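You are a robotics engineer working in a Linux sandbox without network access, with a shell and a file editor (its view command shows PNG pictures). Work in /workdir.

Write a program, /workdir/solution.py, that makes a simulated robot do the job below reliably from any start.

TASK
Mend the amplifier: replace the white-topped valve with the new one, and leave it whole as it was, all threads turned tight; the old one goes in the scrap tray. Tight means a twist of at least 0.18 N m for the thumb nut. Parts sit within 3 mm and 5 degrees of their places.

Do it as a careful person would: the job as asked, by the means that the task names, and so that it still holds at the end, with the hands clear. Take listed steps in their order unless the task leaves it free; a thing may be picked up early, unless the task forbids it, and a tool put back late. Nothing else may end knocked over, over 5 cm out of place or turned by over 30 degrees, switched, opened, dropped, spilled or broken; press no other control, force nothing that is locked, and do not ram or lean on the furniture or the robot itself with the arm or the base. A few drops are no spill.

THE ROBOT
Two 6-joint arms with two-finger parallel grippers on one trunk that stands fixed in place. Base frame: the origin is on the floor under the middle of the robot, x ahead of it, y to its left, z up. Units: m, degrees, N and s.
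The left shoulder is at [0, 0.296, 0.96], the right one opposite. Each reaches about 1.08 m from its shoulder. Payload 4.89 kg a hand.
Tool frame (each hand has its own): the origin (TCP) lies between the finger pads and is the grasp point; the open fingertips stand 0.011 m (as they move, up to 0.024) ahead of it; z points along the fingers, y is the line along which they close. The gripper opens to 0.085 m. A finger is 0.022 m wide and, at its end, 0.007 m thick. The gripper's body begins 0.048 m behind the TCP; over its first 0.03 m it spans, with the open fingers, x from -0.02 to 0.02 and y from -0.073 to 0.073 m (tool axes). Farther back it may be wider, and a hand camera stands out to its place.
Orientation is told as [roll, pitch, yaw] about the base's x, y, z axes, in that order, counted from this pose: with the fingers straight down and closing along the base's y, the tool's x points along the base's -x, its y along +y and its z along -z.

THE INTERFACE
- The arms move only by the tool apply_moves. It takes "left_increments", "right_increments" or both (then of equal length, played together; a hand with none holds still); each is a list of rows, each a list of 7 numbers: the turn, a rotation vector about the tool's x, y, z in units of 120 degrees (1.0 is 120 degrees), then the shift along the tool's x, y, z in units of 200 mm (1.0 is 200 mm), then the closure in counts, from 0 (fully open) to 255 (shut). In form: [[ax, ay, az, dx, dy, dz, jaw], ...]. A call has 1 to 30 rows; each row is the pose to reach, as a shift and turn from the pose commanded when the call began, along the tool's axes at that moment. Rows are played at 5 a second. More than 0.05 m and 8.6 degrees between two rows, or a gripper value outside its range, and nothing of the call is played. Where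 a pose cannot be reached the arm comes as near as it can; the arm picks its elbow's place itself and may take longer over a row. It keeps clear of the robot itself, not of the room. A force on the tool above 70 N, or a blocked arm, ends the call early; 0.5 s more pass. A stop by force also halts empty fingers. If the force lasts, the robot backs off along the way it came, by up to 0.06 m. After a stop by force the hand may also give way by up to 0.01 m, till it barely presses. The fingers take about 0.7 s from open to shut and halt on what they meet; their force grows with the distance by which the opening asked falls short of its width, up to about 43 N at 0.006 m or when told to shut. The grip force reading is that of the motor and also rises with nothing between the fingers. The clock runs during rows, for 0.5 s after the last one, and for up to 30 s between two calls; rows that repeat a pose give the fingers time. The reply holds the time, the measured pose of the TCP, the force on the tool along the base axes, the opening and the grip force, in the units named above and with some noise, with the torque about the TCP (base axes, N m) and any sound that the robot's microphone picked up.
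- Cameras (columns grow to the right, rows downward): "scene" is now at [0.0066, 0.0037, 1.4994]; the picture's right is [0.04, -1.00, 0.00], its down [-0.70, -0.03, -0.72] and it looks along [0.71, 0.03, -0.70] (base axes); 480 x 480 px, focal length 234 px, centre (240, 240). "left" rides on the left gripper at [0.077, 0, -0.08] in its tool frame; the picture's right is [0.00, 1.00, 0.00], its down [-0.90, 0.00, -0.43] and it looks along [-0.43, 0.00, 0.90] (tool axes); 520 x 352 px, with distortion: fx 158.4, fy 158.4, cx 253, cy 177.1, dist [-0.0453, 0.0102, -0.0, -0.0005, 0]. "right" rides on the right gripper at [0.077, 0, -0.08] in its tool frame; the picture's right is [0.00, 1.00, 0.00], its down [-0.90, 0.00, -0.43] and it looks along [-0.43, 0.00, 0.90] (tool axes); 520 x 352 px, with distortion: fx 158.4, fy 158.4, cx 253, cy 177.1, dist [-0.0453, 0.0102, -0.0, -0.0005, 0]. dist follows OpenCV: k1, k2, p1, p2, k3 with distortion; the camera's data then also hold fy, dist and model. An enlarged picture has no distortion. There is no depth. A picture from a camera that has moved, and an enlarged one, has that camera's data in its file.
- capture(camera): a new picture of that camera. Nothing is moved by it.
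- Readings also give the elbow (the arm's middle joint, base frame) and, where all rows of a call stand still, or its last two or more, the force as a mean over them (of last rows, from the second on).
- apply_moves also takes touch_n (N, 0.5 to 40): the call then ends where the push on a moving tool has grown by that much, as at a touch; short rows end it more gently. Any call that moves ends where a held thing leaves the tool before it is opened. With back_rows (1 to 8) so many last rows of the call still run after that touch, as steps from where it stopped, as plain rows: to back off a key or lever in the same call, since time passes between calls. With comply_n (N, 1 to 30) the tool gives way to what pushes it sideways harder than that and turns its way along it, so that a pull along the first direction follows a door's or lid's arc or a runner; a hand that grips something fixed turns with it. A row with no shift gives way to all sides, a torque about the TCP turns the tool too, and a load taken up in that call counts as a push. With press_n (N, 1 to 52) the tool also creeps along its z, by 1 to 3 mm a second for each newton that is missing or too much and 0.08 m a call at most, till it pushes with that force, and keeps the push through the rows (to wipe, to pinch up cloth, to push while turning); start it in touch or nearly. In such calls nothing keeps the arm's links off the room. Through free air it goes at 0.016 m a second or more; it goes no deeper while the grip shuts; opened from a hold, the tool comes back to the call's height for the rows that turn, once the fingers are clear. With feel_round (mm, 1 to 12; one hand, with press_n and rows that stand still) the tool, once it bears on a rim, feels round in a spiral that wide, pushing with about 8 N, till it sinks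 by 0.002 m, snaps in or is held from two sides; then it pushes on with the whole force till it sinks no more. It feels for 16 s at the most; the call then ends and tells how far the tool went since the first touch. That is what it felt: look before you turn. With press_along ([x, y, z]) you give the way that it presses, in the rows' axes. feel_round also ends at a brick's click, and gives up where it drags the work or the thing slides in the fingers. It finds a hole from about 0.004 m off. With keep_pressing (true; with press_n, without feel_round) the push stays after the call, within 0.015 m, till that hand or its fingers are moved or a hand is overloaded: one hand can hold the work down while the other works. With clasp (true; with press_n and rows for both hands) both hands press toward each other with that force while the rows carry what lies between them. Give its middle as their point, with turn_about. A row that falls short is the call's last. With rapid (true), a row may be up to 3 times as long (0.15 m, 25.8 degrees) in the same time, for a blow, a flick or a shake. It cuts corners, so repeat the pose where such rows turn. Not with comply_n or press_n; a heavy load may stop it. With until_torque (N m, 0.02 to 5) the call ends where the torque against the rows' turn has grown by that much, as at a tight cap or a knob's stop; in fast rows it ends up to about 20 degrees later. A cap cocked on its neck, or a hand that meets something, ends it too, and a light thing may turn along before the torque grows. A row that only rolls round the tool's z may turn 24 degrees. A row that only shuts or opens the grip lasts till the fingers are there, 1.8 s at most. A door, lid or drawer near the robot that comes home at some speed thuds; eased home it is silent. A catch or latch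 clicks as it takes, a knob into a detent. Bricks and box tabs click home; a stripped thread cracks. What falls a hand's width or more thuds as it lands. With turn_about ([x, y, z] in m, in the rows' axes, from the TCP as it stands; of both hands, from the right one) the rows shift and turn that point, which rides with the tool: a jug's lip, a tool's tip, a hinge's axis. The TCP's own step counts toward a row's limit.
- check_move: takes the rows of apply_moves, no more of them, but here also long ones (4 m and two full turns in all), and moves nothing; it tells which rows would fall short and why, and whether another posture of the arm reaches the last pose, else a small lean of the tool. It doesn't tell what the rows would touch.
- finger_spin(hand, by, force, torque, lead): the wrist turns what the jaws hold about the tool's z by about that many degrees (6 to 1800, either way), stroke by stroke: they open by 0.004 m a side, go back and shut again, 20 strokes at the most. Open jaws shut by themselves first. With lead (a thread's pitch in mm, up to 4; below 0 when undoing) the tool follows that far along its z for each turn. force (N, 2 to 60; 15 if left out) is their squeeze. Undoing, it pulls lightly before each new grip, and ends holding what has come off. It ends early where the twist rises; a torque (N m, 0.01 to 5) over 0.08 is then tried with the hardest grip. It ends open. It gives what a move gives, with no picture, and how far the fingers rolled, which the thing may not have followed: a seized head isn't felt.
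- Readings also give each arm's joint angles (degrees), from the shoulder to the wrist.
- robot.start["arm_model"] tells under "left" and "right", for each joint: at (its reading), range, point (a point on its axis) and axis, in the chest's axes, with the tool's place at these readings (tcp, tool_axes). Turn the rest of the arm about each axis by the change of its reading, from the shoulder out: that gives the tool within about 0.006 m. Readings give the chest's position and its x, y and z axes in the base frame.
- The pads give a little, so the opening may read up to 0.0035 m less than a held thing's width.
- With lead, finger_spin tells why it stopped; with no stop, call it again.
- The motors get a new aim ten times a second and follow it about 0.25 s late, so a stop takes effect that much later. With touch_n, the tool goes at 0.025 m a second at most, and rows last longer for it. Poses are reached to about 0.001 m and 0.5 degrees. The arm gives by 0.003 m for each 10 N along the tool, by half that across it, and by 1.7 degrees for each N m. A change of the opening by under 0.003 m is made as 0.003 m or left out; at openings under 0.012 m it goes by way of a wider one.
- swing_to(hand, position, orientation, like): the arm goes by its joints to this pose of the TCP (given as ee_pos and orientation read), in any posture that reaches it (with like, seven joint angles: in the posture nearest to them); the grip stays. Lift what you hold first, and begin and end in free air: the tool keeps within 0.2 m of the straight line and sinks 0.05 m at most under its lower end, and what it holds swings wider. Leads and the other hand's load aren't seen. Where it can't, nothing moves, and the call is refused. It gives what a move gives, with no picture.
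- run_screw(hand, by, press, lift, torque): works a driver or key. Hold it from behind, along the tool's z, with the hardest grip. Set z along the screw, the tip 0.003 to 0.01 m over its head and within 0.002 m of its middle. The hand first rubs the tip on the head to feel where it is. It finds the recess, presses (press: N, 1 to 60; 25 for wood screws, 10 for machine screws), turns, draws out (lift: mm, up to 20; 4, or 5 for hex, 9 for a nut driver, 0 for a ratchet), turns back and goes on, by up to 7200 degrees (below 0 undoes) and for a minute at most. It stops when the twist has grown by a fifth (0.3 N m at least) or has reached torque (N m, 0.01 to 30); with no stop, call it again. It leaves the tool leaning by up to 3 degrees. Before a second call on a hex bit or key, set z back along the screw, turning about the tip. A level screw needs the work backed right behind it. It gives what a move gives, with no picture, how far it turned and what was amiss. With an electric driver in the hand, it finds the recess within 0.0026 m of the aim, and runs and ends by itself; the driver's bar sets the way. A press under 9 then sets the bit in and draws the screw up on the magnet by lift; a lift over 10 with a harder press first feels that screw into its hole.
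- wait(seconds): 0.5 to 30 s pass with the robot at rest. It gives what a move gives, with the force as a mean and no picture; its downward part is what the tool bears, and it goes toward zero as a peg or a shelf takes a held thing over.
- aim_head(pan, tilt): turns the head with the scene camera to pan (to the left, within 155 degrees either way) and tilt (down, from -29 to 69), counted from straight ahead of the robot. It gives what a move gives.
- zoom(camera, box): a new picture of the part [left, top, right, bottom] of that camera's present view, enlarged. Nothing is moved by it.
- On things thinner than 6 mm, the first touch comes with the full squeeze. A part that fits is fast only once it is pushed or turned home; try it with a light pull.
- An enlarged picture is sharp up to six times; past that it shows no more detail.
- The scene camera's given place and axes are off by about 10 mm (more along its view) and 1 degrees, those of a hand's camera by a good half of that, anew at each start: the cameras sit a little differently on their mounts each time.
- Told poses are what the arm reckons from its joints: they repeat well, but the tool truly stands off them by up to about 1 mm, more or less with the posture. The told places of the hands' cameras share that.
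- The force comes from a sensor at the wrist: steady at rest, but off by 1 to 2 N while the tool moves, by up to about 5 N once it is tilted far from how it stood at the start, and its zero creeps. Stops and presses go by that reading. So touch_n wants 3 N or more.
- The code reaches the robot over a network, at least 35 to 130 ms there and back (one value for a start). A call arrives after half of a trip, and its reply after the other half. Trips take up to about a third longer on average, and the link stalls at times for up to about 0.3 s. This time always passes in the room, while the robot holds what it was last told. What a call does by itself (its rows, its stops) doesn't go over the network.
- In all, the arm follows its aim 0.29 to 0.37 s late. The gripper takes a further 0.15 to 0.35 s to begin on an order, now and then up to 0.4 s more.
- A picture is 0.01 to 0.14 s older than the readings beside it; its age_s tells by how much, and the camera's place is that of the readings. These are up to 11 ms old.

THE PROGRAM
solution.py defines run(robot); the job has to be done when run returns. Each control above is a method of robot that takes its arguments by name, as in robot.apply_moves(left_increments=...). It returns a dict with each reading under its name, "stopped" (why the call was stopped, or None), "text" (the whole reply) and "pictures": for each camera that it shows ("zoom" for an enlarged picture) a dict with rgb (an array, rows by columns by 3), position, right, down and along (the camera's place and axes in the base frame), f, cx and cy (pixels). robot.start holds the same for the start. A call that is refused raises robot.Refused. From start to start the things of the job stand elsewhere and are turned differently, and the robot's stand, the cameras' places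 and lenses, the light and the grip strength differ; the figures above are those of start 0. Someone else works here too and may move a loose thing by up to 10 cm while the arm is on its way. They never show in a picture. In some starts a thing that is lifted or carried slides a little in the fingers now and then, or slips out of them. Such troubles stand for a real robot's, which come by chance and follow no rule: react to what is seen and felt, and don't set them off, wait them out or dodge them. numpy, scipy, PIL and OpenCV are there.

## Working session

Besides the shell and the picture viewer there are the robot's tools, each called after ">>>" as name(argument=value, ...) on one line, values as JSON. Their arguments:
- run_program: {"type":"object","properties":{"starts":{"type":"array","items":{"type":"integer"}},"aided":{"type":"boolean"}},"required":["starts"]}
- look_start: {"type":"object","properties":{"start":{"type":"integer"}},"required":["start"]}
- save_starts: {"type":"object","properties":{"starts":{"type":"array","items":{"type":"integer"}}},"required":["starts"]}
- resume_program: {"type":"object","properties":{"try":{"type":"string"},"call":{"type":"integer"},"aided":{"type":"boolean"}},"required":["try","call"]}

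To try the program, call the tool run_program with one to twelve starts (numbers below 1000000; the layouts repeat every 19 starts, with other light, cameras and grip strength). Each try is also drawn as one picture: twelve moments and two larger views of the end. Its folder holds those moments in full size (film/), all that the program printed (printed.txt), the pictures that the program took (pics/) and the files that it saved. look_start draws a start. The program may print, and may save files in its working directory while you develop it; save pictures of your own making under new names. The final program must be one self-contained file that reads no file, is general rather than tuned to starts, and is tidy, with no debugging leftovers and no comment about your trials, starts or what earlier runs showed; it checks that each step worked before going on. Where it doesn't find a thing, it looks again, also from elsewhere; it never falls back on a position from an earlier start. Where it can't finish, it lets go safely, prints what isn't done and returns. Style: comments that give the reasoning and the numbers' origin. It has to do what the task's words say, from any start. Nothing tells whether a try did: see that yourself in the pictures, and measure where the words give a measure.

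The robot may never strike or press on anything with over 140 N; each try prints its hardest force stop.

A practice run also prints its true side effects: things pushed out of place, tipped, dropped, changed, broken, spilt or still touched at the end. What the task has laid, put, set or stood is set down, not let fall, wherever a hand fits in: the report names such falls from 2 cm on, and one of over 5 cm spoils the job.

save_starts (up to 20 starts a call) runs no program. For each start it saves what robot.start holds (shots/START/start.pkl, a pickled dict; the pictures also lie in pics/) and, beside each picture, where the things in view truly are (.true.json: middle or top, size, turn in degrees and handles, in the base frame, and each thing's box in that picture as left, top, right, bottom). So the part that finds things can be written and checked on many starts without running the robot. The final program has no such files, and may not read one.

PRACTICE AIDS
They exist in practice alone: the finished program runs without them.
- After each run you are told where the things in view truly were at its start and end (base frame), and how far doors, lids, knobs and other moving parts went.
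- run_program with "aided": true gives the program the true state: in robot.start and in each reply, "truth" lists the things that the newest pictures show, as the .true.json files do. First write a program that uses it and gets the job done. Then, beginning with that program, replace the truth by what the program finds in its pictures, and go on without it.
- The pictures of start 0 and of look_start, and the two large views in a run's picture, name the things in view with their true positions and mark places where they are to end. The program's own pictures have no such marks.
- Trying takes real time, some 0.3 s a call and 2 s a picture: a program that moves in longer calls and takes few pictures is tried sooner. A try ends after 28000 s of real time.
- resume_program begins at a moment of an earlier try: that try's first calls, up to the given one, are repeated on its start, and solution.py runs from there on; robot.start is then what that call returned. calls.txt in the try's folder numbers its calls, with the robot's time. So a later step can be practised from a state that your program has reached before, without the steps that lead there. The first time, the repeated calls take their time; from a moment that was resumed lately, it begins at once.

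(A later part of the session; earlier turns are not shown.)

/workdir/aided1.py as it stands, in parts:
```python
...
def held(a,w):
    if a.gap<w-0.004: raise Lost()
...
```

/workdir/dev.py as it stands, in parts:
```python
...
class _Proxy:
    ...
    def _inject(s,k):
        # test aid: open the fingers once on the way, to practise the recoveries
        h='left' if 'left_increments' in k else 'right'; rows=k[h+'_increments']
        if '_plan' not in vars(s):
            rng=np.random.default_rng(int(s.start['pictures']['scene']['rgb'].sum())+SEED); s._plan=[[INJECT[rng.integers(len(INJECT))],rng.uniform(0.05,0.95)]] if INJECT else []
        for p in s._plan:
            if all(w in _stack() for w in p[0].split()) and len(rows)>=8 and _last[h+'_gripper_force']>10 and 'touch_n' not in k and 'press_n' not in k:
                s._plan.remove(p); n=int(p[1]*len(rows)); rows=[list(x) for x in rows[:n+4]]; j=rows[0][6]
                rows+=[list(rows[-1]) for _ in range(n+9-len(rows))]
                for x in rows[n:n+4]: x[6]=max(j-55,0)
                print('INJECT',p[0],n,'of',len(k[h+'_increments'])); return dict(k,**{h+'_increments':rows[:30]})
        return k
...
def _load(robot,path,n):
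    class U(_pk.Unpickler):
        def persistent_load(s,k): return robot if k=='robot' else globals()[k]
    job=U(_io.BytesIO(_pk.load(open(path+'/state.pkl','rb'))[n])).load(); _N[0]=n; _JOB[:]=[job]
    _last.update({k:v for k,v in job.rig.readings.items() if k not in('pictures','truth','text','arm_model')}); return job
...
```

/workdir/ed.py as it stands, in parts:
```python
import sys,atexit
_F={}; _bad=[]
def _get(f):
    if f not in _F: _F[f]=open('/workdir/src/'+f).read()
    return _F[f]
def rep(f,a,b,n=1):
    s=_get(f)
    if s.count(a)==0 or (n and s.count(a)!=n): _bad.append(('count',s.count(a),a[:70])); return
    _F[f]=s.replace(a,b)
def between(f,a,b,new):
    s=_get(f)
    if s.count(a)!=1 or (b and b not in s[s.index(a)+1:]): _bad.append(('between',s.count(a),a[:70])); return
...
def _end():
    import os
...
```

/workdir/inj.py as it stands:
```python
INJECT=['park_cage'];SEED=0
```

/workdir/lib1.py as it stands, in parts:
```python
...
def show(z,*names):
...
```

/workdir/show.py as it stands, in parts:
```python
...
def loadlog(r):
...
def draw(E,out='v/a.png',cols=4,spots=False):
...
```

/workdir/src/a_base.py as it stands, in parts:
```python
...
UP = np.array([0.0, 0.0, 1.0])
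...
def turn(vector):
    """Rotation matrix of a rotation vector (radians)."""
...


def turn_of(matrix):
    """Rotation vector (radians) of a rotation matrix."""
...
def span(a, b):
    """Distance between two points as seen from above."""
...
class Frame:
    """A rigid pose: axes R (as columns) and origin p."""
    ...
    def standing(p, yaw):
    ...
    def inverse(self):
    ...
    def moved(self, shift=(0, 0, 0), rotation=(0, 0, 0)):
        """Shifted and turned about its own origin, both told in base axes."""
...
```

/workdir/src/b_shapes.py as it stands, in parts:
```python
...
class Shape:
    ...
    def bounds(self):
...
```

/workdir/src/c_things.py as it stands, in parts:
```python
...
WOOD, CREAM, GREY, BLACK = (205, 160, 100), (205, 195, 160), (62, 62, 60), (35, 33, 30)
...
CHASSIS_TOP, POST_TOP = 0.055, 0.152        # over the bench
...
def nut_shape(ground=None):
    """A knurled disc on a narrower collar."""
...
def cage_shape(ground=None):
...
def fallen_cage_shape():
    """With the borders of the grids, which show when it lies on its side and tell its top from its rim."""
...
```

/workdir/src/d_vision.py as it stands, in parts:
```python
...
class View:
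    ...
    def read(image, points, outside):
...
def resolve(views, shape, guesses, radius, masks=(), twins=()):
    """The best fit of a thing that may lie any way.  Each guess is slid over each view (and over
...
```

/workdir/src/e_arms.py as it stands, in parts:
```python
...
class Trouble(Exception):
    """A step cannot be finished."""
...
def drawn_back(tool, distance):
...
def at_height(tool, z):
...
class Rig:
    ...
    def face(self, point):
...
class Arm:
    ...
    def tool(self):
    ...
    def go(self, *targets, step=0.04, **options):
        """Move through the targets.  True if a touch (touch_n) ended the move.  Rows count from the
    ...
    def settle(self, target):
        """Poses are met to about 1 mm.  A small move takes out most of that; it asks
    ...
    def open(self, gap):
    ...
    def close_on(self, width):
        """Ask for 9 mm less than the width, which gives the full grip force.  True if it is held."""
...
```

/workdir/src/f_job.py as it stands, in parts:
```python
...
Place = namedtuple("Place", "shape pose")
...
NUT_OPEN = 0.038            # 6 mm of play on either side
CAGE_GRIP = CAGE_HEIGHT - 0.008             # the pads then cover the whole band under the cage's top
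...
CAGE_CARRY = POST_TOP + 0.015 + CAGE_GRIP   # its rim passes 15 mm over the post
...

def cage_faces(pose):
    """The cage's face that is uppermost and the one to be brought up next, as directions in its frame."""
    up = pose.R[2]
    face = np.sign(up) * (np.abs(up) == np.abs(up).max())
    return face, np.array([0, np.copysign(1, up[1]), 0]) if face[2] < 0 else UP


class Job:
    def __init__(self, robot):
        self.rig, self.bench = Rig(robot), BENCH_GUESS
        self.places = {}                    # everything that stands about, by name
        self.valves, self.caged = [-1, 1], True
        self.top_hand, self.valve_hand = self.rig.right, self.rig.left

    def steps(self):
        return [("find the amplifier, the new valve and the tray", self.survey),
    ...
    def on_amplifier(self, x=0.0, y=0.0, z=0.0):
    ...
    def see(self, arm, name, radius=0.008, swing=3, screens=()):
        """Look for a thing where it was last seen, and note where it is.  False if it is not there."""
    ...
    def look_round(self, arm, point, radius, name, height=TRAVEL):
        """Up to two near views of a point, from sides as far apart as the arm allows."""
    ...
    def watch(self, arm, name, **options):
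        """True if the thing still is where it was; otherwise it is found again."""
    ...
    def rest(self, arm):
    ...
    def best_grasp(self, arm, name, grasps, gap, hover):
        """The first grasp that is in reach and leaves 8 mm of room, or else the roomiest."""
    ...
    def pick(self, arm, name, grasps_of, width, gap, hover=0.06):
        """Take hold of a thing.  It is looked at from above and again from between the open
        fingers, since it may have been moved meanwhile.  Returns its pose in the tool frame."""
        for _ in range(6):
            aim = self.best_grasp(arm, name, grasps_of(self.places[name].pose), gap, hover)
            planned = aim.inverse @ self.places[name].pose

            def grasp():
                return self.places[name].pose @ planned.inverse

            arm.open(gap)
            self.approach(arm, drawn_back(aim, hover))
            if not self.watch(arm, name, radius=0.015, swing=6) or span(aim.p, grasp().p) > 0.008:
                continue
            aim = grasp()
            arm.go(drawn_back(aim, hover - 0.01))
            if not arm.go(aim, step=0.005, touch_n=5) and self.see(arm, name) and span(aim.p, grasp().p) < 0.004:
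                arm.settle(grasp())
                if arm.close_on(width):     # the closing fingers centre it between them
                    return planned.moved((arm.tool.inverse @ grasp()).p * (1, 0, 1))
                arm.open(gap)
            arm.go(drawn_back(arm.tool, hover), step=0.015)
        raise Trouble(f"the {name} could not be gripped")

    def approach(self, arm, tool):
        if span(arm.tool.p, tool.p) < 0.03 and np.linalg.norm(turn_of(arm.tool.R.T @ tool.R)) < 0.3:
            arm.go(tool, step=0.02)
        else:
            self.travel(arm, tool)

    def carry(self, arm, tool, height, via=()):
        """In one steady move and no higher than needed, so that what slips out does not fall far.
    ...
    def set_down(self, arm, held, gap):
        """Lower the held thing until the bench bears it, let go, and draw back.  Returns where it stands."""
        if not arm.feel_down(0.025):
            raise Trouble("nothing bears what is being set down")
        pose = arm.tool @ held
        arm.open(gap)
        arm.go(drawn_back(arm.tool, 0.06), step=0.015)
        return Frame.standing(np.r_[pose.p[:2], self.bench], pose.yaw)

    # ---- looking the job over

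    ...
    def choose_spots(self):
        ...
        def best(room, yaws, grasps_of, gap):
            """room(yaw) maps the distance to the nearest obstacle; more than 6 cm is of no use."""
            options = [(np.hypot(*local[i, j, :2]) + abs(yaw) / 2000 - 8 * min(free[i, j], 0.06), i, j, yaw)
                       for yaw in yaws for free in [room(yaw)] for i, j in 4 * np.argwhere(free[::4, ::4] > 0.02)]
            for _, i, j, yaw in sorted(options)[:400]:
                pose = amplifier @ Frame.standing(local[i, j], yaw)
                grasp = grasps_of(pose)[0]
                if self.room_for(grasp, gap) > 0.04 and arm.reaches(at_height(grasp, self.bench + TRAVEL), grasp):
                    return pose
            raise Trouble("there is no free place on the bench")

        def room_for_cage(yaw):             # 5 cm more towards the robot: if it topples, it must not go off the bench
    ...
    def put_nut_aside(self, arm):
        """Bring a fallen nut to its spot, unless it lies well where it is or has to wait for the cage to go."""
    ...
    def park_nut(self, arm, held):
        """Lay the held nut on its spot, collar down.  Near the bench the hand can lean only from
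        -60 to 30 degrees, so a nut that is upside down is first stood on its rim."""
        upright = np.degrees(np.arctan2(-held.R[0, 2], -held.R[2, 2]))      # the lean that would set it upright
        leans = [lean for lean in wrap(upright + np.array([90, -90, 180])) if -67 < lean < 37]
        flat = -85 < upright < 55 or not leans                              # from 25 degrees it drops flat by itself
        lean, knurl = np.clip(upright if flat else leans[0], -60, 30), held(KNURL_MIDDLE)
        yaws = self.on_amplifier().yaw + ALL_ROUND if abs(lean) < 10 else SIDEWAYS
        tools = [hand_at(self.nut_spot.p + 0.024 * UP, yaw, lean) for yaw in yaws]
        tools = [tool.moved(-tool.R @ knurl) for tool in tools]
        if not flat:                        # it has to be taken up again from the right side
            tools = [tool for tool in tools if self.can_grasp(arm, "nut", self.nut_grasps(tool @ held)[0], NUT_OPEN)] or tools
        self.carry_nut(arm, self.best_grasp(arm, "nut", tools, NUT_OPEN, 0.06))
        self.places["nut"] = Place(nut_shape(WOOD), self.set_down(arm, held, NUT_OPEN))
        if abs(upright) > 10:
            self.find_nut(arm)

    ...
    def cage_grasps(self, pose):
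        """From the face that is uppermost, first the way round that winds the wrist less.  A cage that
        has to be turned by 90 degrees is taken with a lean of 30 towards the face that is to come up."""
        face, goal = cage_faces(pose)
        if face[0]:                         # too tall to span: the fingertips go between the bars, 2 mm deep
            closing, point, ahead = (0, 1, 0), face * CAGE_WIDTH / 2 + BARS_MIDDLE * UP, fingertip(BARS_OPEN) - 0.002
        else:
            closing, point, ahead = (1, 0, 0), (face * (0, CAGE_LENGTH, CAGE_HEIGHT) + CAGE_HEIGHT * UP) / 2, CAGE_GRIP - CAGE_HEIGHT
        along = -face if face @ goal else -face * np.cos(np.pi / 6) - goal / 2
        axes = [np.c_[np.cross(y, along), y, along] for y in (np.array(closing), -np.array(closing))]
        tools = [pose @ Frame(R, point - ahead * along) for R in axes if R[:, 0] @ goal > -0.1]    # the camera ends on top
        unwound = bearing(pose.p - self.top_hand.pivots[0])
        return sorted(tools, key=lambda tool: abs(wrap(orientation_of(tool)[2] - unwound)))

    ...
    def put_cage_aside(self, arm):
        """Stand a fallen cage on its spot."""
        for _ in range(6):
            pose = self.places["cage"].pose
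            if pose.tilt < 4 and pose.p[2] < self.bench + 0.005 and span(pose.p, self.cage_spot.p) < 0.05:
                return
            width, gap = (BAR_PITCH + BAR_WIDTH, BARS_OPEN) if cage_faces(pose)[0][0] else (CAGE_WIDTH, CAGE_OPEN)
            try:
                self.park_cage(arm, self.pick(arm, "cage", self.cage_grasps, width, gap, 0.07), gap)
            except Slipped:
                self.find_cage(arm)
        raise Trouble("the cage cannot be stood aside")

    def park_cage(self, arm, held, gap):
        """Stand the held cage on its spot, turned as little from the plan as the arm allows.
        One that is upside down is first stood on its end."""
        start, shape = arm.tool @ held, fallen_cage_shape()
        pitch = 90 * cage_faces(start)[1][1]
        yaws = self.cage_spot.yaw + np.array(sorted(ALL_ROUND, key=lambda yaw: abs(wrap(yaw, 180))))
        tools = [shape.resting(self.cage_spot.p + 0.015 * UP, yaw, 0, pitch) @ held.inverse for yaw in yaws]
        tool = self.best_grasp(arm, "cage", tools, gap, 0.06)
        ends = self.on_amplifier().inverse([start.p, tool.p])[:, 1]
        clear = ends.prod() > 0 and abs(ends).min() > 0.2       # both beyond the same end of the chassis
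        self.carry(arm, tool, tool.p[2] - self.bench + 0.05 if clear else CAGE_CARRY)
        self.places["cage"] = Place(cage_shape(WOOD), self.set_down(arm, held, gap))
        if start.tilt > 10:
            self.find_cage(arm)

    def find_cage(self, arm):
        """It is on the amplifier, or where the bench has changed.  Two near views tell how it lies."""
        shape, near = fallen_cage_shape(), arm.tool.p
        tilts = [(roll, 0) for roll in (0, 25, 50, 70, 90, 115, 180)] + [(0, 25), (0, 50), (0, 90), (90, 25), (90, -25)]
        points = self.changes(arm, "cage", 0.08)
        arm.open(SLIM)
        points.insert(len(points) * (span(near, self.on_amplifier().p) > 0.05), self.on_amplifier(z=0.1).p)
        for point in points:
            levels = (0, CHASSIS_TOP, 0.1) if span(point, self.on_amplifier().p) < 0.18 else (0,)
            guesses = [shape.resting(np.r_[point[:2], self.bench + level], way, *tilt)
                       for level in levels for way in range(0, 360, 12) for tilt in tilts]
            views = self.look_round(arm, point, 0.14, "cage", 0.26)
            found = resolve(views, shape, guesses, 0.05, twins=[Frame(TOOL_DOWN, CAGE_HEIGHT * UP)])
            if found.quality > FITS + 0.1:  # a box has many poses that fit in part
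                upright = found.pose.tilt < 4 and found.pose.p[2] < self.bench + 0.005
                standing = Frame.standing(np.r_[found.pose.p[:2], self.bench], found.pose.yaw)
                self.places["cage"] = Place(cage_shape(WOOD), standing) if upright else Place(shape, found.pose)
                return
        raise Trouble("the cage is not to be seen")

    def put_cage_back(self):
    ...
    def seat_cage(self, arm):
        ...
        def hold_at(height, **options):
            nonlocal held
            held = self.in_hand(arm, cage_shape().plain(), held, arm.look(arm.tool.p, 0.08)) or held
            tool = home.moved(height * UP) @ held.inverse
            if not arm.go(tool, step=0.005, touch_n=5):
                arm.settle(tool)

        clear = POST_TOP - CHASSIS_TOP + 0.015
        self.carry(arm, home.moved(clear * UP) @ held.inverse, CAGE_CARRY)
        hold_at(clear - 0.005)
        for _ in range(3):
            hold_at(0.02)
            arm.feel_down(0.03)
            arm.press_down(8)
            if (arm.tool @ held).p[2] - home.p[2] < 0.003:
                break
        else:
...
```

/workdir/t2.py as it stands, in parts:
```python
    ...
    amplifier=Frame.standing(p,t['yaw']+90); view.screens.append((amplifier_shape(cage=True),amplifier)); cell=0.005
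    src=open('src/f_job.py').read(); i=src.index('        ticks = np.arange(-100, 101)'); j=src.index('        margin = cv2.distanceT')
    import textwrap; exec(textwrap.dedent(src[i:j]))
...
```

```bash
cd /workdir && python3 show.py 036_start28 all 100 135 | cut -c1-200; python3 - <<'E'
exec(open('/workdir/show.py').read().split("if __name__")[0])
L=loadlog('036_start28'); E=[e for e in L[100:] if e['kind']=='pic' and e['cam']=='scene'][-1:]+[e for e in L[100:] if e['kind']=='locate'][:5]
draw(E,cols=3)
E
```

```text
100 161.5 pick r n13 [676.8 -66.0 984.4] [-0.1 0.2 107.4] F[-0.1 0.1 0.0] Tz-0.01 g79.5/0 {'touch_n': 5}  
102 161.5 take_off_cage/pick/see LOC r r0.008 s=0.78 d[-0.6 0.1 0.4] -0.0 tilt0.0 guitar a err[0.1 1.2 1.7] 0.1 tt0
103 162.7 pick r n1 [676.9 -66.1 984.5] [0.2 -0.5 106.9] F[-0.3 -0.3 0.0] Tz-0.01 g79.5/0   
104 164.2 pick r n1 [676.7 -66.1 984.8] [0.2 -0.5 106.9] F[0.4 0.3 0.9] Tz0.01 g56.0/36   
105 170.0 park_cage/carry r n21 [699.9 -299.6 1094.5] [0.1 0.3 130.0] F[-0.4 0.5 0.0] Tz-0.02 g47.5/0   ['heard: thud']
106 170.0 NOTE STATE 86 find_cage
107 174.2 find_cage/changes/rest/travel r n17 [400.9 -500.9 1219.9] [0.0 0.0 -0.1] F[-0.1 0.2 0.0] Tz-0.01 g47.5/0   
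108 175.3 find_cage/changes/look_over_bench r naim_head [400.4 -500.6 1219.9] [-0.1 0.1 0.0] F[-0.1 0.3 0.0] Tz-0.01 g47.5/0 {'pan': -4.974935505792387, 'tilt': 43.99587366879879}  
111 177.0 find_cage r n1 [400.4 -500.6 1219.9] [-0.1 0.1 0.0] F[-0.1 0.0 0.0] Tz-0.01 g42.8/0   
112 179.2 find_cage/look_round/travel r n7 [560.8 -318.0 1110.5] [0.0 0.0 51.8] F[0.4 0.0 0.2] Tz0.0 g42.8/0   
114 182.4 find_cage/look_round/travel r n11 [562.5 -319.2 1109.3] [0.2 0.0 -29.0] F[0.1 0.4 -0.4] Tz-0.02 g42.8/0   
116 182.4 take_off_cage/find_cage LOC r rres s=0.79 d[11.0 -4.5 82.4] 60.6 tilt177.8 valve ca err[1.5 1.5 38.9] -0.4 tt180
117 188.5 put_cage_aside/pick r n1 [562.5 -319.2 1109.3] [0.2 0.0 -28.9] F[0.1 0.5 -0.5] Tz-0.02 g79.5/0   
118 194.3 put_cage_aside/pick/approach/travel r n25 [596.1 -337.2 1061.1] [0.1 -26.9 143.9] F[0.3 -0.7 -1.0] Tz-0.03 g79.5/0   
119 195.6 put_cage_aside/pick/approach/travel r n3 [598.1 -337.4 987.2] [0.6 -27.8 150.0] F[0.2 -0.6 -0.6] Tz-0.02 g79.5/0   
121 195.6 take_off_cage/put_cage_aside/pick/watch/see LOC r r0.015 s=0.39 d[-2.8 -0.1 3.6] 0.5 tilt177.8 valve ca err[-1.3 1.4 42.4] 0.1 tt180
122 196.8 put_cage_aside/pick r n1 [591.1 -335.1 981.5] [0.0 -27.9 151.3] F[0.1 -0.7 -1.0] Tz-0.04 g79.5/0   
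123 200.2 put_cage_aside/pick r n13 [566.0 -322.2 928.6] [0.6 -27.8 151.0] F[-0.1 -1.0 -0.5] Tz-0.06 g79.5/0 {'touch_n': 5}  
125 200.2 take_off_cage/put_cage_aside/pick/see LOC r r0.008 s=0.26 d[0.5 -0.1 0.5] -0.2 tilt177.8 valve ca err[-0.7 1.3 42.9] -0.1 tt180
126 202.2 put_cage_aside/pick r n5 [594.7 -337.9 989.8] [0.6 -27.7 151.0] F[-0.3 -0.8 -1.7] Tz-0.05 g79.5/0   
127 203.1 put_cage_aside/pick/approach r n1 [595.7 -336.8 990.6] [0.1 -28.0 150.8] F[-0.8 -0.9 -1.4] Tz-0.08 g79.5/0   
129 203.1 take_off_cage/put_cage_aside/pick/watch/see LOC r r0.015 s=0.38 d[0.0 0.3 0.8] -0.2 tilt177.8 valve ca err[-1.2 1.6 43.2] -0.1 tt180
130 204.3 put_cage_aside/pick r n1 [590.7 -335.7 982.6] [0.1 -28.0 150.8] F[0.5 -1.0 -0.4] Tz-0.03 g79.5/0   
131 207.6 put_cage_aside/pick r n13 [566.4 -321.9 928.7] [0.3 -27.6 151.1] F[0.3 -0.7 -0.8] Tz-0.02 g79.5/0 {'touch_n': 5}  
133 207.6 take_off_cage/put_cage_aside/pick/see LOC r r0.008 s=0.27 d[0.2 -0.4 -0.0] 0.0 tilt177.8 valve ca err[-1.0 1.2 43.2] -0.1 tt180
134 209.6 put_cage_aside/pick r n5 [595.2 -337.3 990.3] [0.4 -27.6 151.1] F[-0.6 -1.1 -1.1] Tz-0.08 g79.5/0   
```

View /workdir/v/a.png

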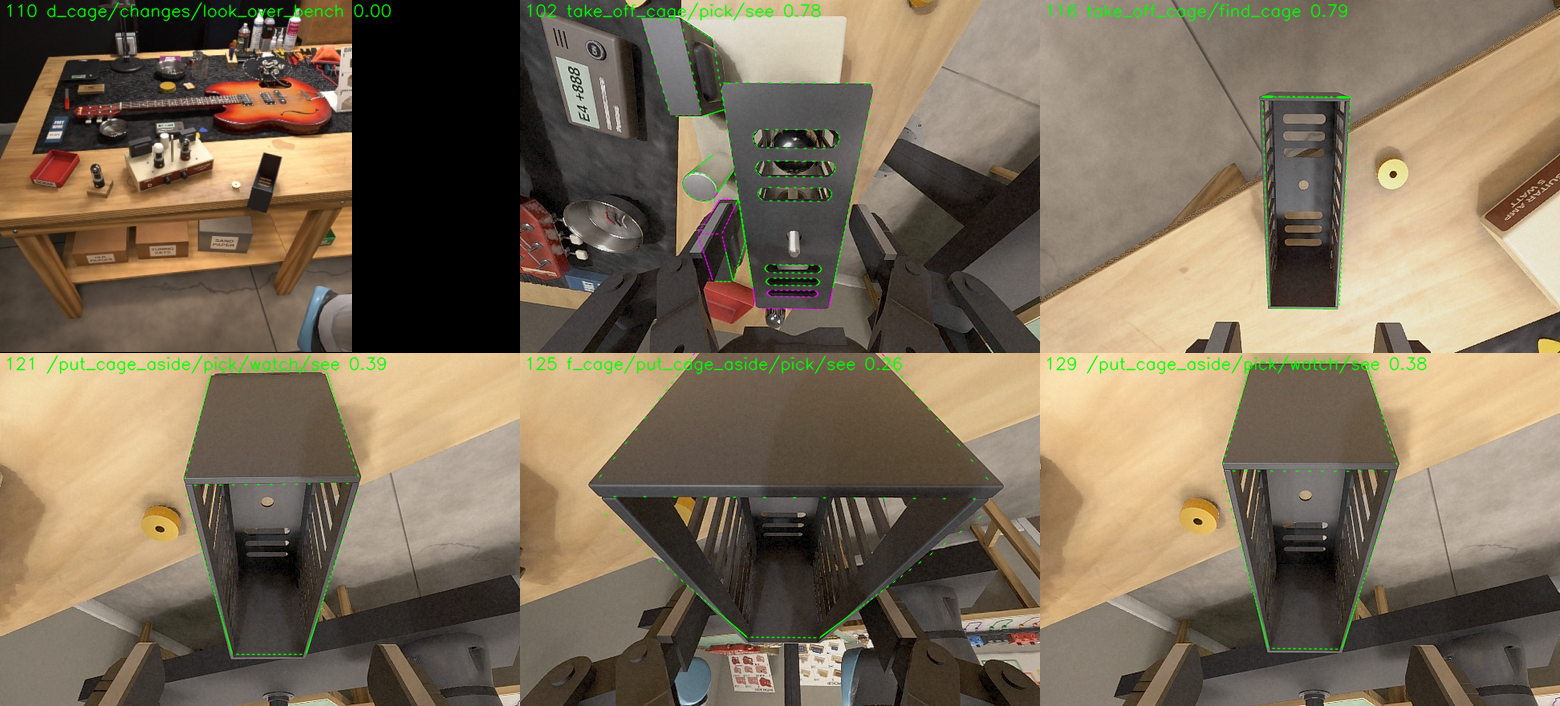

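```bash
cd /workdir && cat > p1.py <<'E'
from ed import *
f='f_job.py'
between(f,'''                upright = found.pose.tilt < 4''','''        raise Trouble("the cage is not to be seen")''','''                pose, face = found.pose, cage_faces(found.pose)[0]
                slant, rise = np.cross(pose.R @ face, UP), np.abs(face) @ (shape.bounds[1] - shape.middle)
                flat = np.linalg.norm(slant) < 0.07 and pose(shape.middle)[2] < self.bench + rise + 0.005
                if flat:                    # within 4 degrees and 5 mm: the bench is the better measure
                    axes = turn(slant) @ pose.R
                    pose = Frame(axes, np.r_[pose(shape.middle)[:2], self.bench + rise] - axes @ shape.middle)
                self.places["cage"] = Place(cage_shape(WOOD) if flat and face[2] > 0 else shape, pose)
                return
''')
between(f,'''        for _ in range(6):
            aim = self.best_grasp(''','''    def approach(self''','''        doubted = None                      # where it was when the second look failed
        for _ in range(7):
            aim = self.best_grasp(arm, name, grasps_of(self.places[name].pose), gap, hover)
            planned = aim.inverse @ self.places[name].pose

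            def grasp():
                return self.places[name].pose @ planned.inverse

            arm.open(gap)
            self.approach(arm, drawn_back(aim, hover))
            if not self.watch(arm, name, radius=0.015, swing=6) or span(aim.p, grasp().p) > 0.008:
                continue
            aim = grasp()
            arm.go(drawn_back(aim, hover - 0.01))
            if not arm.go(aim, step=0.005, touch_n=5):
                seen = self.see(arm, name) and span(aim.p, grasp().p) < 0.004
                if seen or doubted and span(doubted.p, aim.p) < 0.003:      # it had not moved: the view is poor
                    arm.settle(grasp() if seen else aim)
                    if arm.close_on(width):                                 # the fingers centre it between them
                        return planned.moved((arm.tool.inverse @ (grasp() if seen else aim)).p * (1, 0, 1))
                    arm.open(gap)
                doubted = aim
            arm.go(drawn_back(arm.tool, hover), step=0.015)
        raise Trouble(f"the {name} could not be gripped")

''')
between(f,'''        tool = self.best_grasp(arm, "cage", tools''','''        self.places["cage"] = Place(cage_shape(WOOD), self.set_down''','''        self.carry_cage(arm, self.best_grasp(arm, "cage", tools, gap, 0.06), held)
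''')
rep(f,'''    def find_cage(self, arm):''','''    def carry_cage(self, arm, tool, held):
        """It is high only while it passes over the post and a valve.  Beyond them it goes down
        a slope past the chassis' end, so that it does not fall far if it slips out."""
        amplifier = self.on_amplifier()
        inner, outer = sorted((arm.tool, tool), key=lambda end: span(end(held.p), amplifier.p))
        y0, y1 = (amplifier.inverse(end(held.p))[1] for end in (inner, outer))
        if abs(y0) < 0.02 and abs(y1) > 0.2 and max((end @ held).tilt for end in (inner, outer)) < 10:
            slope = [Frame(inner.R, amplifier((0, y * np.sign(y1), z))) for y, z in ((0.145, CAGE_CARRY), (0.215, CAGE_GRIP + 0.07))]
            way = [at_height(inner, self.bench + CAGE_CARRY)] * 2 + slope + [at_height(outer, slope[1].p[2])]
            arm.go(*way[::-1 if inner is tool else 1], tool, step=0.025)
        else:
            self.carry(arm, tool, tool.p[2] - self.bench + 0.05 if y0 * y1 > 0 and abs(y0) > 0.2 else CAGE_CARRY)

    def find_cage(self, arm):''')
rep(f,'''        self.carry(arm, home.moved(clear * UP) @ held.inverse, CAGE_CARRY)''','''        self.carry_cage(arm, home.moved(clear * UP) @ held.inverse, held)''')
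E
python3 p1.py && cat > exb.py <<'E'
def _run(robot):
    job=_load(robot,'/workdir/runs/036_start28',86); arm=job.top_hand
    job.find_cage(arm); job.put_cage_aside(arm); job.put_nut_aside(arm); job.rest(arm)
    job.put_cage_back()
E
echo "INJECT=[];SEED=0" > inj.py; python3 build.py inj.py dev.py exb.py
```

```text
1789 lines
```

>>> resume_program(try="036_start28", call=86, aided=true)

```text
start 28: the program ran to its end; ended at 170 s after 0 calls; force stops 0; side effects: none; picture: runs/037_start28/film.png
truly, at the start (base frame, m): guitar amplifier middle [0.696, -0.061, 0.926], turned -73.0 degrees; valve cage middle [0.676, -0.067, 0.948], turned -73.0 degrees; brown output valve middle [0.689, -0.108, 0.934], turned -73.0 degrees; new valve middle [0.632, 0.154, 0.904], turned -106.0 degrees; thumb nut middle [0.676, -0.067, 0.998], turned -73.0 degrees; white-topped valve middle [0.664, -0.026, 0.937], turned -73.0 degrees; scrap top [0.728, 0.298, 0.854], turned -109.0 degrees; valve holder middle [0.632, 0.154, 0.861], turned -106.0 degrees; scrap tray middle [0.728, 0.298, 0.865], turned -109.0 degrees
truly, at the end (base frame, m): guitar amplifier middle [0.696, -0.061, 0.926], turned -73.0 degrees; valve cage middle [0.571, -0.325, 0.893], turned -29.0 degrees; brown output valve middle [0.689, -0.108, 0.934], turned -73.0 degrees; new valve middle [0.632, 0.154, 0.904], turned -106.0 degrees; thumb nut middle [0.597, -0.251, 0.857], turned -146.0 degrees; white-topped valve middle [0.664, -0.026, 0.937], turned -73.0 degrees; scrap top [0.728, 0.298, 0.854], turned -109.0 degrees; guitar pick middle [0.859, -0.175, 0.857], turned -70.0 degrees; guitar pick middle [0.889, -0.206, 0.857], turned -30.0 degrees; tuner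 power key middle [0.886, -0.115, 0.875], slid to -0.0 (shut 0.0, open 0.002); guitar tuner middle [0.9, -0.08, 0.865], turned -90.0 degrees; electric guitar middle [1.026, -0.229, 0.883], turned -90.0 degrees
truly, parts that move: tuner power key slides from 0 (shut) to 2 (open) mm: -0 at the start, -0 to -0 on the way, -0 at the end
CRASH KeyError('scene') ['go:795', 'play:777', 'call:665', 'f:1721', '_inject:1708']
time 170.0
```

```bash
cd /workdir && sed -i "s/int(s.start\['pictures'\]\['scene'\]\['rgb'\].sum())+SEED/int(1e4*abs(sum(s.start['left_ee_pos'])+sum(s.start['right_ee_pos'])))+SEED/" dev.py && python3 build.py inj.py dev.py exb.py
```

```text
1789 lines
```

>>> resume_program(try="036_start28", call=86, aided=true)

```text
start 28: the program ran to its end; ended at 202 s after 17 calls; force stops 0; side effects: va cage is still touched; picture: runs/038_start28/film.png
truly, at the start (base frame, m): guitar amplifier middle [0.696, -0.061, 0.926], turned -73.0 degrees; valve cage middle [0.676, -0.067, 0.948], turned -73.0 degrees; brown output valve middle [0.689, -0.108, 0.934], turned -73.0 degrees; new valve middle [0.632, 0.154, 0.904], turned -106.0 degrees; thumb nut middle [0.676, -0.067, 0.998], turned -73.0 degrees; white-topped valve middle [0.664, -0.026, 0.937], turned -73.0 degrees; scrap top [0.728, 0.298, 0.854], turned -109.0 degrees; valve holder middle [0.632, 0.154, 0.861], turned -106.0 degrees; scrap tray middle [0.728, 0.298, 0.865], turned -109.0 degrees
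truly, at the end (base frame, m): guitar amplifier middle [0.696, -0.061, 0.926], turned -73.0 degrees; valve cage middle [0.572, -0.325, 0.893], turned -29.0 degrees; brown output valve middle [0.689, -0.108, 0.934], turned -73.0 degrees; new valve middle [0.632, 0.154, 0.904], turned -106.0 degrees; thumb nut middle [0.597, -0.251, 0.857], turned -146.0 degrees; white-topped valve middle [0.664, -0.026, 0.937], turned -73.0 degrees; scrap top [0.728, 0.298, 0.854], turned -109.0 degrees; guitar pick middle [0.889, -0.206, 0.857], turned -30.0 degrees; guitar tuner middle [0.9, -0.08, 0.865], turned -90.0 degrees
truly, parts that move: tuner power key slides from 0 (shut) to 2 (open) mm: -0 at the start, -0 to -0 on the way, -0 at the end
CRASH Trouble('the right hand does not reach the cage') ['run:1779', '_run:1787', 'put_cage_aside:1490', 'park_cage:1502', 'best_grasp:1053']
time 201.7
```

```bash
cd /workdir && cat > p1.py <<'E'
from ed import *
f='f_job.py'
between(f,'''def cage_faces(pose):''','''class Job:''','''def upper_face(pose):
    """The direction, in its own frame, of a box's uppermost face."""
    return np.sign(pose.R[2]) * (np.arange(3) == np.abs(pose.R[2]).argmax())


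''')
rep(f,'''        face, goal = cage_faces(pose)
''','''        face, tools = upper_face(pose), []
''')
between(f,'''        along = -face if face @ goal''','''        unwound = bearing''','''        for goal in [UP] if face[2] >= 0 else np.array([(0, 1, 0), (0, -1, 0)]):
            along = -face if face @ goal else -face * np.cos(np.pi / 6) - goal / 2
            axes = [np.c_[np.cross(y, along), y, along] for y in (np.array(closing), -np.array(closing))]
            tools += [pose @ Frame(R, point - ahead * along) for R in axes if R[:, 0] @ goal > -0.1]    # the camera ends on top
''')
rep(f,'''if cage_faces(pose)[0][0] else''','''if upper_face(pose)[0] else''')
rep(f,'''        pitch = 90 * cage_faces(start)[1][1]''','''        pitch = -np.copysign(90, held.R[2, 1]) if upper_face(start)[2] < 0 else 0''')
rep(f,'''cage_faces(found.pose)[0]''','''upper_face(found.pose)''')
E
python3 p1.py && python3 build.py inj.py dev.py exb.py
```

```text
1788 lines
```

>>> resume_program(try="036_start28", call=86, aided=true)

```text
start 28: the program ran to its end; ended at 285 s after 52 calls; force stops 0; side effects: none; picture: runs/039_start28/film.png
truly, at the start (base frame, m): guitar amplifier middle [0.696, -0.061, 0.926], turned -73.0 degrees; valve cage middle [0.676, -0.067, 0.948], turned -73.0 degrees; brown output valve middle [0.689, -0.108, 0.934], turned -73.0 degrees; new valve middle [0.632, 0.154, 0.904], turned -106.0 degrees; thumb nut middle [0.676, -0.067, 0.998], turned -73.0 degrees; white-topped valve middle [0.664, -0.026, 0.937], turned -73.0 degrees; scrap top [0.728, 0.298, 0.854], turned -109.0 degrees; valve holder middle [0.632, 0.154, 0.861], turned -106.0 degrees; scrap tray middle [0.728, 0.298, 0.865], turned -109.0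 degrees
truly, at the end (base frame, m): guitar amplifier middle [0.696, -0.061, 0.926], turned -73.0 degrees; valve cage middle [0.709, -0.372, 0.928], turned -43.0 degrees; brown output valve middle [0.689, -0.108, 0.934], turned -73.0 degrees; new valve middle [0.632, 0.154, 0.904], turned -106.0 degrees; thumb nut middle [0.597, -0.251, 0.857], turned -146.0 degrees; white-topped valve middle [0.664, -0.026, 0.937], turned -73.0 degrees; scrap top [0.728, 0.298, 0.854], turned -109.0 degrees; tuner power key middle [0.886, -0.115, 0.875], slid to -0.0 (shut 0.0, open 0.002); guitar pick middle [0.859, -0.175, 0.857], turned -70.0 degrees; guitar tuner middle [0.9, -0.08, 0.865], turned -90.0 degrees; valve holder middle [0.632, 0.154, 0.861], turned -106.0 degrees; guitar pick middle [0.889, -0.206, 0.857], turned -30.0 degrees; offcut dish middle [0.905, 0.12, 0.871], turned -90.0 degrees; wire offcut middle [0.916, 0.12, 0.867], turned -70.0 degrees; low e string tuning key middle [0.969, 0.139, 0.872], turned to 0.0 degrees (shut -3600.0, open 1080.0); scrap tray middle [0.728, 0.298, 0.865], turned -109.0 degrees
truly, parts that move: tuner power key slides from 0 (shut) to 2 (open) mm: -0 at the start, -0 to -0 on the way, -0 at the end; low e string tuning key turns from -3600 (shut) to 1080 (open) degrees: 0 at the start, 0 to 0 on the way, 0 at the end
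CRASH Trouble('the cage is not to be seen') ['_run:1786', 'put_cage_aside:1489', 'park_cage:1504', 'g:1771', 'find_cage:1541']
time 284.8
```

```bash
cd /workdir && python3 show.py 039_start28 all 14 60 | cut -c1-190; python3 - <<'E'
exec(open('/workdir/show.py').read().split("if __name__")[0])
L=loadlog('039_start28'); E=[e for e in L[20:] if e['kind']=='pic' and e['cam']=='scene'][-1:]+[e for e in L[20:] if e['kind']=='locate'][:2]
draw(E,cols=3)
E
```

```text
14 190.9 put_cage_aside/pick/watch/see LOC r r0.015 s=0.66 d[-1.7 0.1 2.0] 0.2 tilt180.0 valve ca err[1.3 0.5 44.4] -0.3 tt180
15 192.1 pick r n1 [549.6 -312.3 982.7] [-0.1 -30.0 -29.0] F[-0.6 1.2 1.7] Tz-0.07 g79.5/0   
16 195.5 pick r n13 [576.2 -326.1 930.5] [0.0 -30.0 -29.4] F[-1.0 0.7 1.5] Tz-0.03 g79.5/0 {'touch_n': 5}  
18 195.5 put_cage_aside/pick/see LOC r r0.008 s=0.59 d[0.2 0.5 -0.0] 0.4 tilt180.0 valve ca err[1.5 1.0 44.4] 0.1 tt180
19 197.4 pick r n1 [576.1 -326.1 930.5] [0.0 -30.0 -29.4] F[-1.2 1.2 1.5] Tz-0.08 g56.0/35   
20 204.3 park_cage/carry_cage/carry r n30 [658.8 -341.4 990.7] [-0.2 40.7 101.9] F[-0.8 -0.6 -0.2] Tz0.11 g56.0/35   
21 207.0 park_cage/carry_cage/carry r n10 [681.9 -346.5 939.5] [0.7 60.2 137.7] F[-1.9 0.2 0.8] Tz0.13 g56.0/35   
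22 209.7 park_cage/set_down r n13 [681.4 -346.9 925.0] [0.2 60.7 137.3] F[-1.7 -0.1 2.4] Tz0.18 g56.0/35 {'touch_n': 3.5} STOP 
23 211.0 park_cage/set_down r n1 [681.5 -346.9 925.2] [0.8 60.3 137.8] F[-1.7 -0.3 2.8] Tz0.15 g79.5/0   
24 212.8 park_cage/set_down r n5 [643.7 -311.5 954.4] [0.8 60.3 137.9] F[-1.5 0.4 2.4] Tz0.08 g79.5/0   
25 212.8 NOTE STATE 107 find_cage
26 219.1 ark_cage/find_cage/changes/rest/travel r n28 [399.5 -499.7 1219.3] [0.2 -0.1 -0.3] F[0.3 0.0 -0.2] Tz-0.02 g79.5/0   
27 220.2 cage/find_cage/changes/look_over_bench r naim_head [399.6 -499.8 1219.6] [0.1 0.0 -0.2] F[0.5 0.3 -0.1] Tz-0.02 g79.5/0 {'pan': -4.9479722998332925, 'tilt': 43.975243722786516}  
30 222.4 park_cage/find_cage r n1 [399.6 -499.8 1219.6] [0.1 0.0 -0.2] F[0.6 0.1 -0.2] Tz-0.01 g42.8/0   
31 225.6 park_cage/find_cage/look_round/travel r n12 [841.8 -440.6 1110.3] [0.0 0.3 38.4] F[0.2 0.4 0.4] Tz-0.01 g42.8/0   
33 228.6 park_cage/find_cage/look_round/travel r n11 [842.6 -441.9 1109.3] [0.2 -0.1 -41.3] F[0.0 0.1 0.5] Tz-0.02 g42.8/0   
35 228.6 put_cage_aside/park_cage/find_cage LOC r rres s=0.61 d[64.9 29.9 39.4] 46.4 tilt97.2 valve ca err[198.1 -39.8 -39.2] -0.6 tt90
36 236.8 park_cage/find_cage/look_round/travel r n12 [646.7 -351.4 1109.1] [0.0 0.1 46.8] F[0.6 0.4 -0.1] Tz-0.03 g42.8/0   
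38 239.8 park_cage/find_cage/look_round/travel r n11 [646.9 -350.8 1109.9] [0.2 -0.2 -33.8] F[0.5 0.2 -0.1] Tz-0.03 g42.8/0   
40 239.8 put_cage_aside/park_cage/find_cage LOC r rres s=0.48 d[18.4 -38.2 70.7] 132.5 tilt87.7 valve ca err[-43.7 -17.4 -7.9] 85.5 tt90
41 248.1 park_cage/find_cage/look_round/travel r n11 [767.1 -346.5 1109.1] [0.4 -0.1 45.9] F[-0.1 0.6 0.4] Tz-0.02 g42.8/0   
43 251.2 park_cage/find_cage/look_round/travel r n11 [767.2 -347.9 1109.3] [0.0 -0.1 -34.2] F[0.1 0.3 -0.2] Tz-0.02 g42.8/0   
45 251.2 put_cage_aside/park_cage/find_cage LOC r rres s=0.39 d[-36.7 -49.4 89.5] -133.0 tilt176.8 valve ca err[21.4 -25.0 11.0] -180.0 tt90
46 259.4 park_cage/find_cage/look_round/travel r n11 [533.5 -311.9 1108.7] [0.1 -0.1 53.1] F[0.9 0.3 0.3] Tz-0.02 g42.8/0   
48 262.5 park_cage/find_cage/look_round/travel r n11 [534.1 -310.3 1110.1] [0.0 -0.1 -27.0] F[0.1 0.5 -0.1] Tz-0.02 g42.8/0   
50 262.5 put_cage_aside/park_cage/find_cage LOC r rres s=0.41 d[84.7 15.0 80.2] -67.9 tilt104.1 thumb nu err[21.6 -44.7 79.7] -11.9 tt0
51 271.9 park_cage/find_cage/look_round/travel r n13 [675.9 -65.6 1108.2] [0.0 0.3 70.0] F[0.1 0.8 0.5] Tz-0.02 g42.8/0   
53 275.0 park_cage/find_cage/look_round/travel r n11 [676.2 -66.0 1109.8] [-0.1 0.0 -10.0] F[0.5 0.1 0.0] Tz-0.02 g42.8/0   
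55 276.9 park_cage/find_cage/look_round/travel r n5 [676.3 -66.0 1109.8] [0.0 0.0 29.9] F[0.2 0.3 0.4] Tz-0.02 g42.8/0   
57 279.7 park_cage/find_cage/look_round/travel r n10 [675.8 -65.7 1109.0] [0.1 0.0 109.8] F[0.5 0.3 0.3] Tz-0.01 g42.8/0   
59 284.8 park_cage/find_cage/look_round/travel r n21 [675.7 -66.1 1109.1] [0.2 -0.1 -50.1] F[0.6 0.1 0.1] Tz-0.02 g42.8/0   
```

View /workdir/v/a.png

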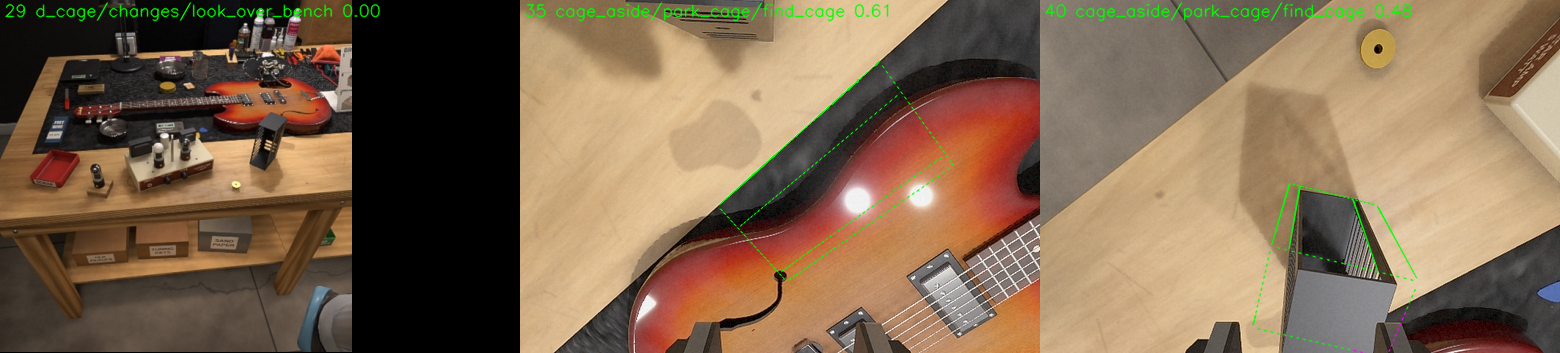

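```bash
cd /workdir && cat > p1.py <<'E'
from ed import *
f='f_job.py'
between(f,'''                pose, face = found.pose, upper_face(found.pose)''','''        raise Trouble("the cage is not to be seen")''','''                flat = self.cage_on_bench(found.pose)
                error = flat.pose.inverse @ found.pose      # within 4 degrees and 6 mm, the bench is the better measure
                level = np.linalg.norm(turn_of(error.R)) < 0.07 and np.linalg.norm(error(shape.middle) - shape.middle) < 0.006
                self.places["cage"] = flat if level else Place(shape, found.pose)
                return
''')
between(f,'''        self.places["cage"] = Place(cage_shape(WOOD), self.set_down''','''    def carry_cage''','''        self.places["cage"] = self.cage_on_bench(self.set_down(arm, held, gap))

    def cage_on_bench(self, pose):
        """The cage lying flat on the bench, on the face that is lowest in the pose."""
        face = upper_face(pose)
        shape = cage_shape(WOOD) if face[2] > 0 else fallen_cage_shape()
        axes, rise = turn(np.cross(pose.R @ face, UP)) @ pose.R, np.abs(face) @ (shape.bounds[1] - shape.middle)
        return Place(shape, Frame(axes, np.r_[pose(shape.middle)[:2], self.bench + rise] - axes @ shape.middle))

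''')
rep(f,'''        return Frame.standing(np.r_[pose.p[:2], self.bench], pose.yaw)

    # ---- looking''','''        return pose

    # ---- looking''')
rep(f,'''Returns where it stands."""''','''Returns its pose."""''')
rep(f,'''        self.places["nut"] = Place(nut_shape(WOOD), self.set_down(arm, held, NUT_OPEN))''','''        foot = np.r_[self.set_down(arm, held, NUT_OPEN).p[:2], self.bench]
        self.places["nut"] = Place(nut_shape(WOOD), Frame.standing(foot, 0))''')
rep(f,'''self.on_amplifier(z=0.1).p)
        for point in points:''','''self.on_amplifier(z=POST_TOP).p)
        for point in points:''')
rep(f,'''self.look_round(arm, point, 0.14, "cage", 0.26)
            found = resolve(views, shape, guesses, 0.05,''','''self.look_round(arm, point, 0.16, "cage", 0.26)
            found = resolve(views, shape, guesses, 0.07,''')
E
python3 p1.py && python3 build.py inj.py dev.py exb.py
```

```text
1791 lines
```

>>> resume_program(try="036_start28", call=86, aided=true)

```text
start 28: the program ran to its end; ended at 184 s after 9 calls; force stops 0; side effects: va cage on the floor; picture: runs/040_start28/film.png
truly, at the start (base frame, m): guitar amplifier middle [0.696, -0.061, 0.926], turned -73.0 degrees; valve cage middle [0.676, -0.067, 0.948], turned -73.0 degrees; brown output valve middle [0.689, -0.108, 0.934], turned -73.0 degrees; new valve middle [0.632, 0.154, 0.904], turned -106.0 degrees; thumb nut middle [0.676, -0.067, 0.998], turned -73.0 degrees; white-topped valve middle [0.664, -0.026, 0.937], turned -73.0 degrees; scrap top [0.728, 0.298, 0.854], turned -109.0 degrees; valve holder middle [0.632, 0.154, 0.861], turned -106.0 degrees; scrap tray middle [0.728, 0.298, 0.865], turned -109.0 degrees
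truly, at the end (base frame, m): guitar amplifier middle [0.696, -0.061, 0.926], turned -73.0 degrees; valve cage middle [0.753, -0.214, 0.028], turned -23.0 degrees; brown output valve middle [0.689, -0.108, 0.934], turned -73.0 degrees; new valve middle [0.632, 0.154, 0.904], turned -106.0 degrees; thumb nut middle [0.611, -0.254, 0.857], turned 176.0 degrees; white-topped valve middle [0.664, -0.026, 0.937], turned -73.0 degrees; scrap top [0.728, 0.298, 0.854], turned -109.0 degrees; tuner power key middle [0.886, -0.115, 0.875], slid to -0.0 (shut 0.0, open 0.002); guitar tuner middle [0.9, -0.08, 0.865], turned -90.0 degrees; guitar pick middle [0.859, -0.175, 0.857], turned -70.0 degrees; valve holder middle [0.632, 0.154, 0.861], turned -106.0 degrees; guitar pick middle [0.889, -0.206, 0.857], turned -30.0 degrees; wire offcut middle [0.894, 0.12, 0.867], turned -90.0 degrees; wire offcut middle [0.905, 0.12, 0.867], turned -80.0 degrees; offcut dish middle [0.905, 0.12, 0.871], turned -90.0 degrees; wire offcut middle [0.916, 0.12, 0.867], turned -70.0 degrees
truly, parts that move: tuner power key slides from 0 (shut) to 2 (open) mm: -0 at the start, -0 to -0 on the way, -0 at the end
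CRASH Trouble('the cage is not to be seen') ['run:1781', '_run:1789', 'g:1774', 'find_cage:1544']
time 183.8
```

```bash
cd /workdir && echo "INJECT=['carry_cage'];SEED=1" > inj.py; python3 build.py inj.py dev.py
```

```text
1785 lines
```

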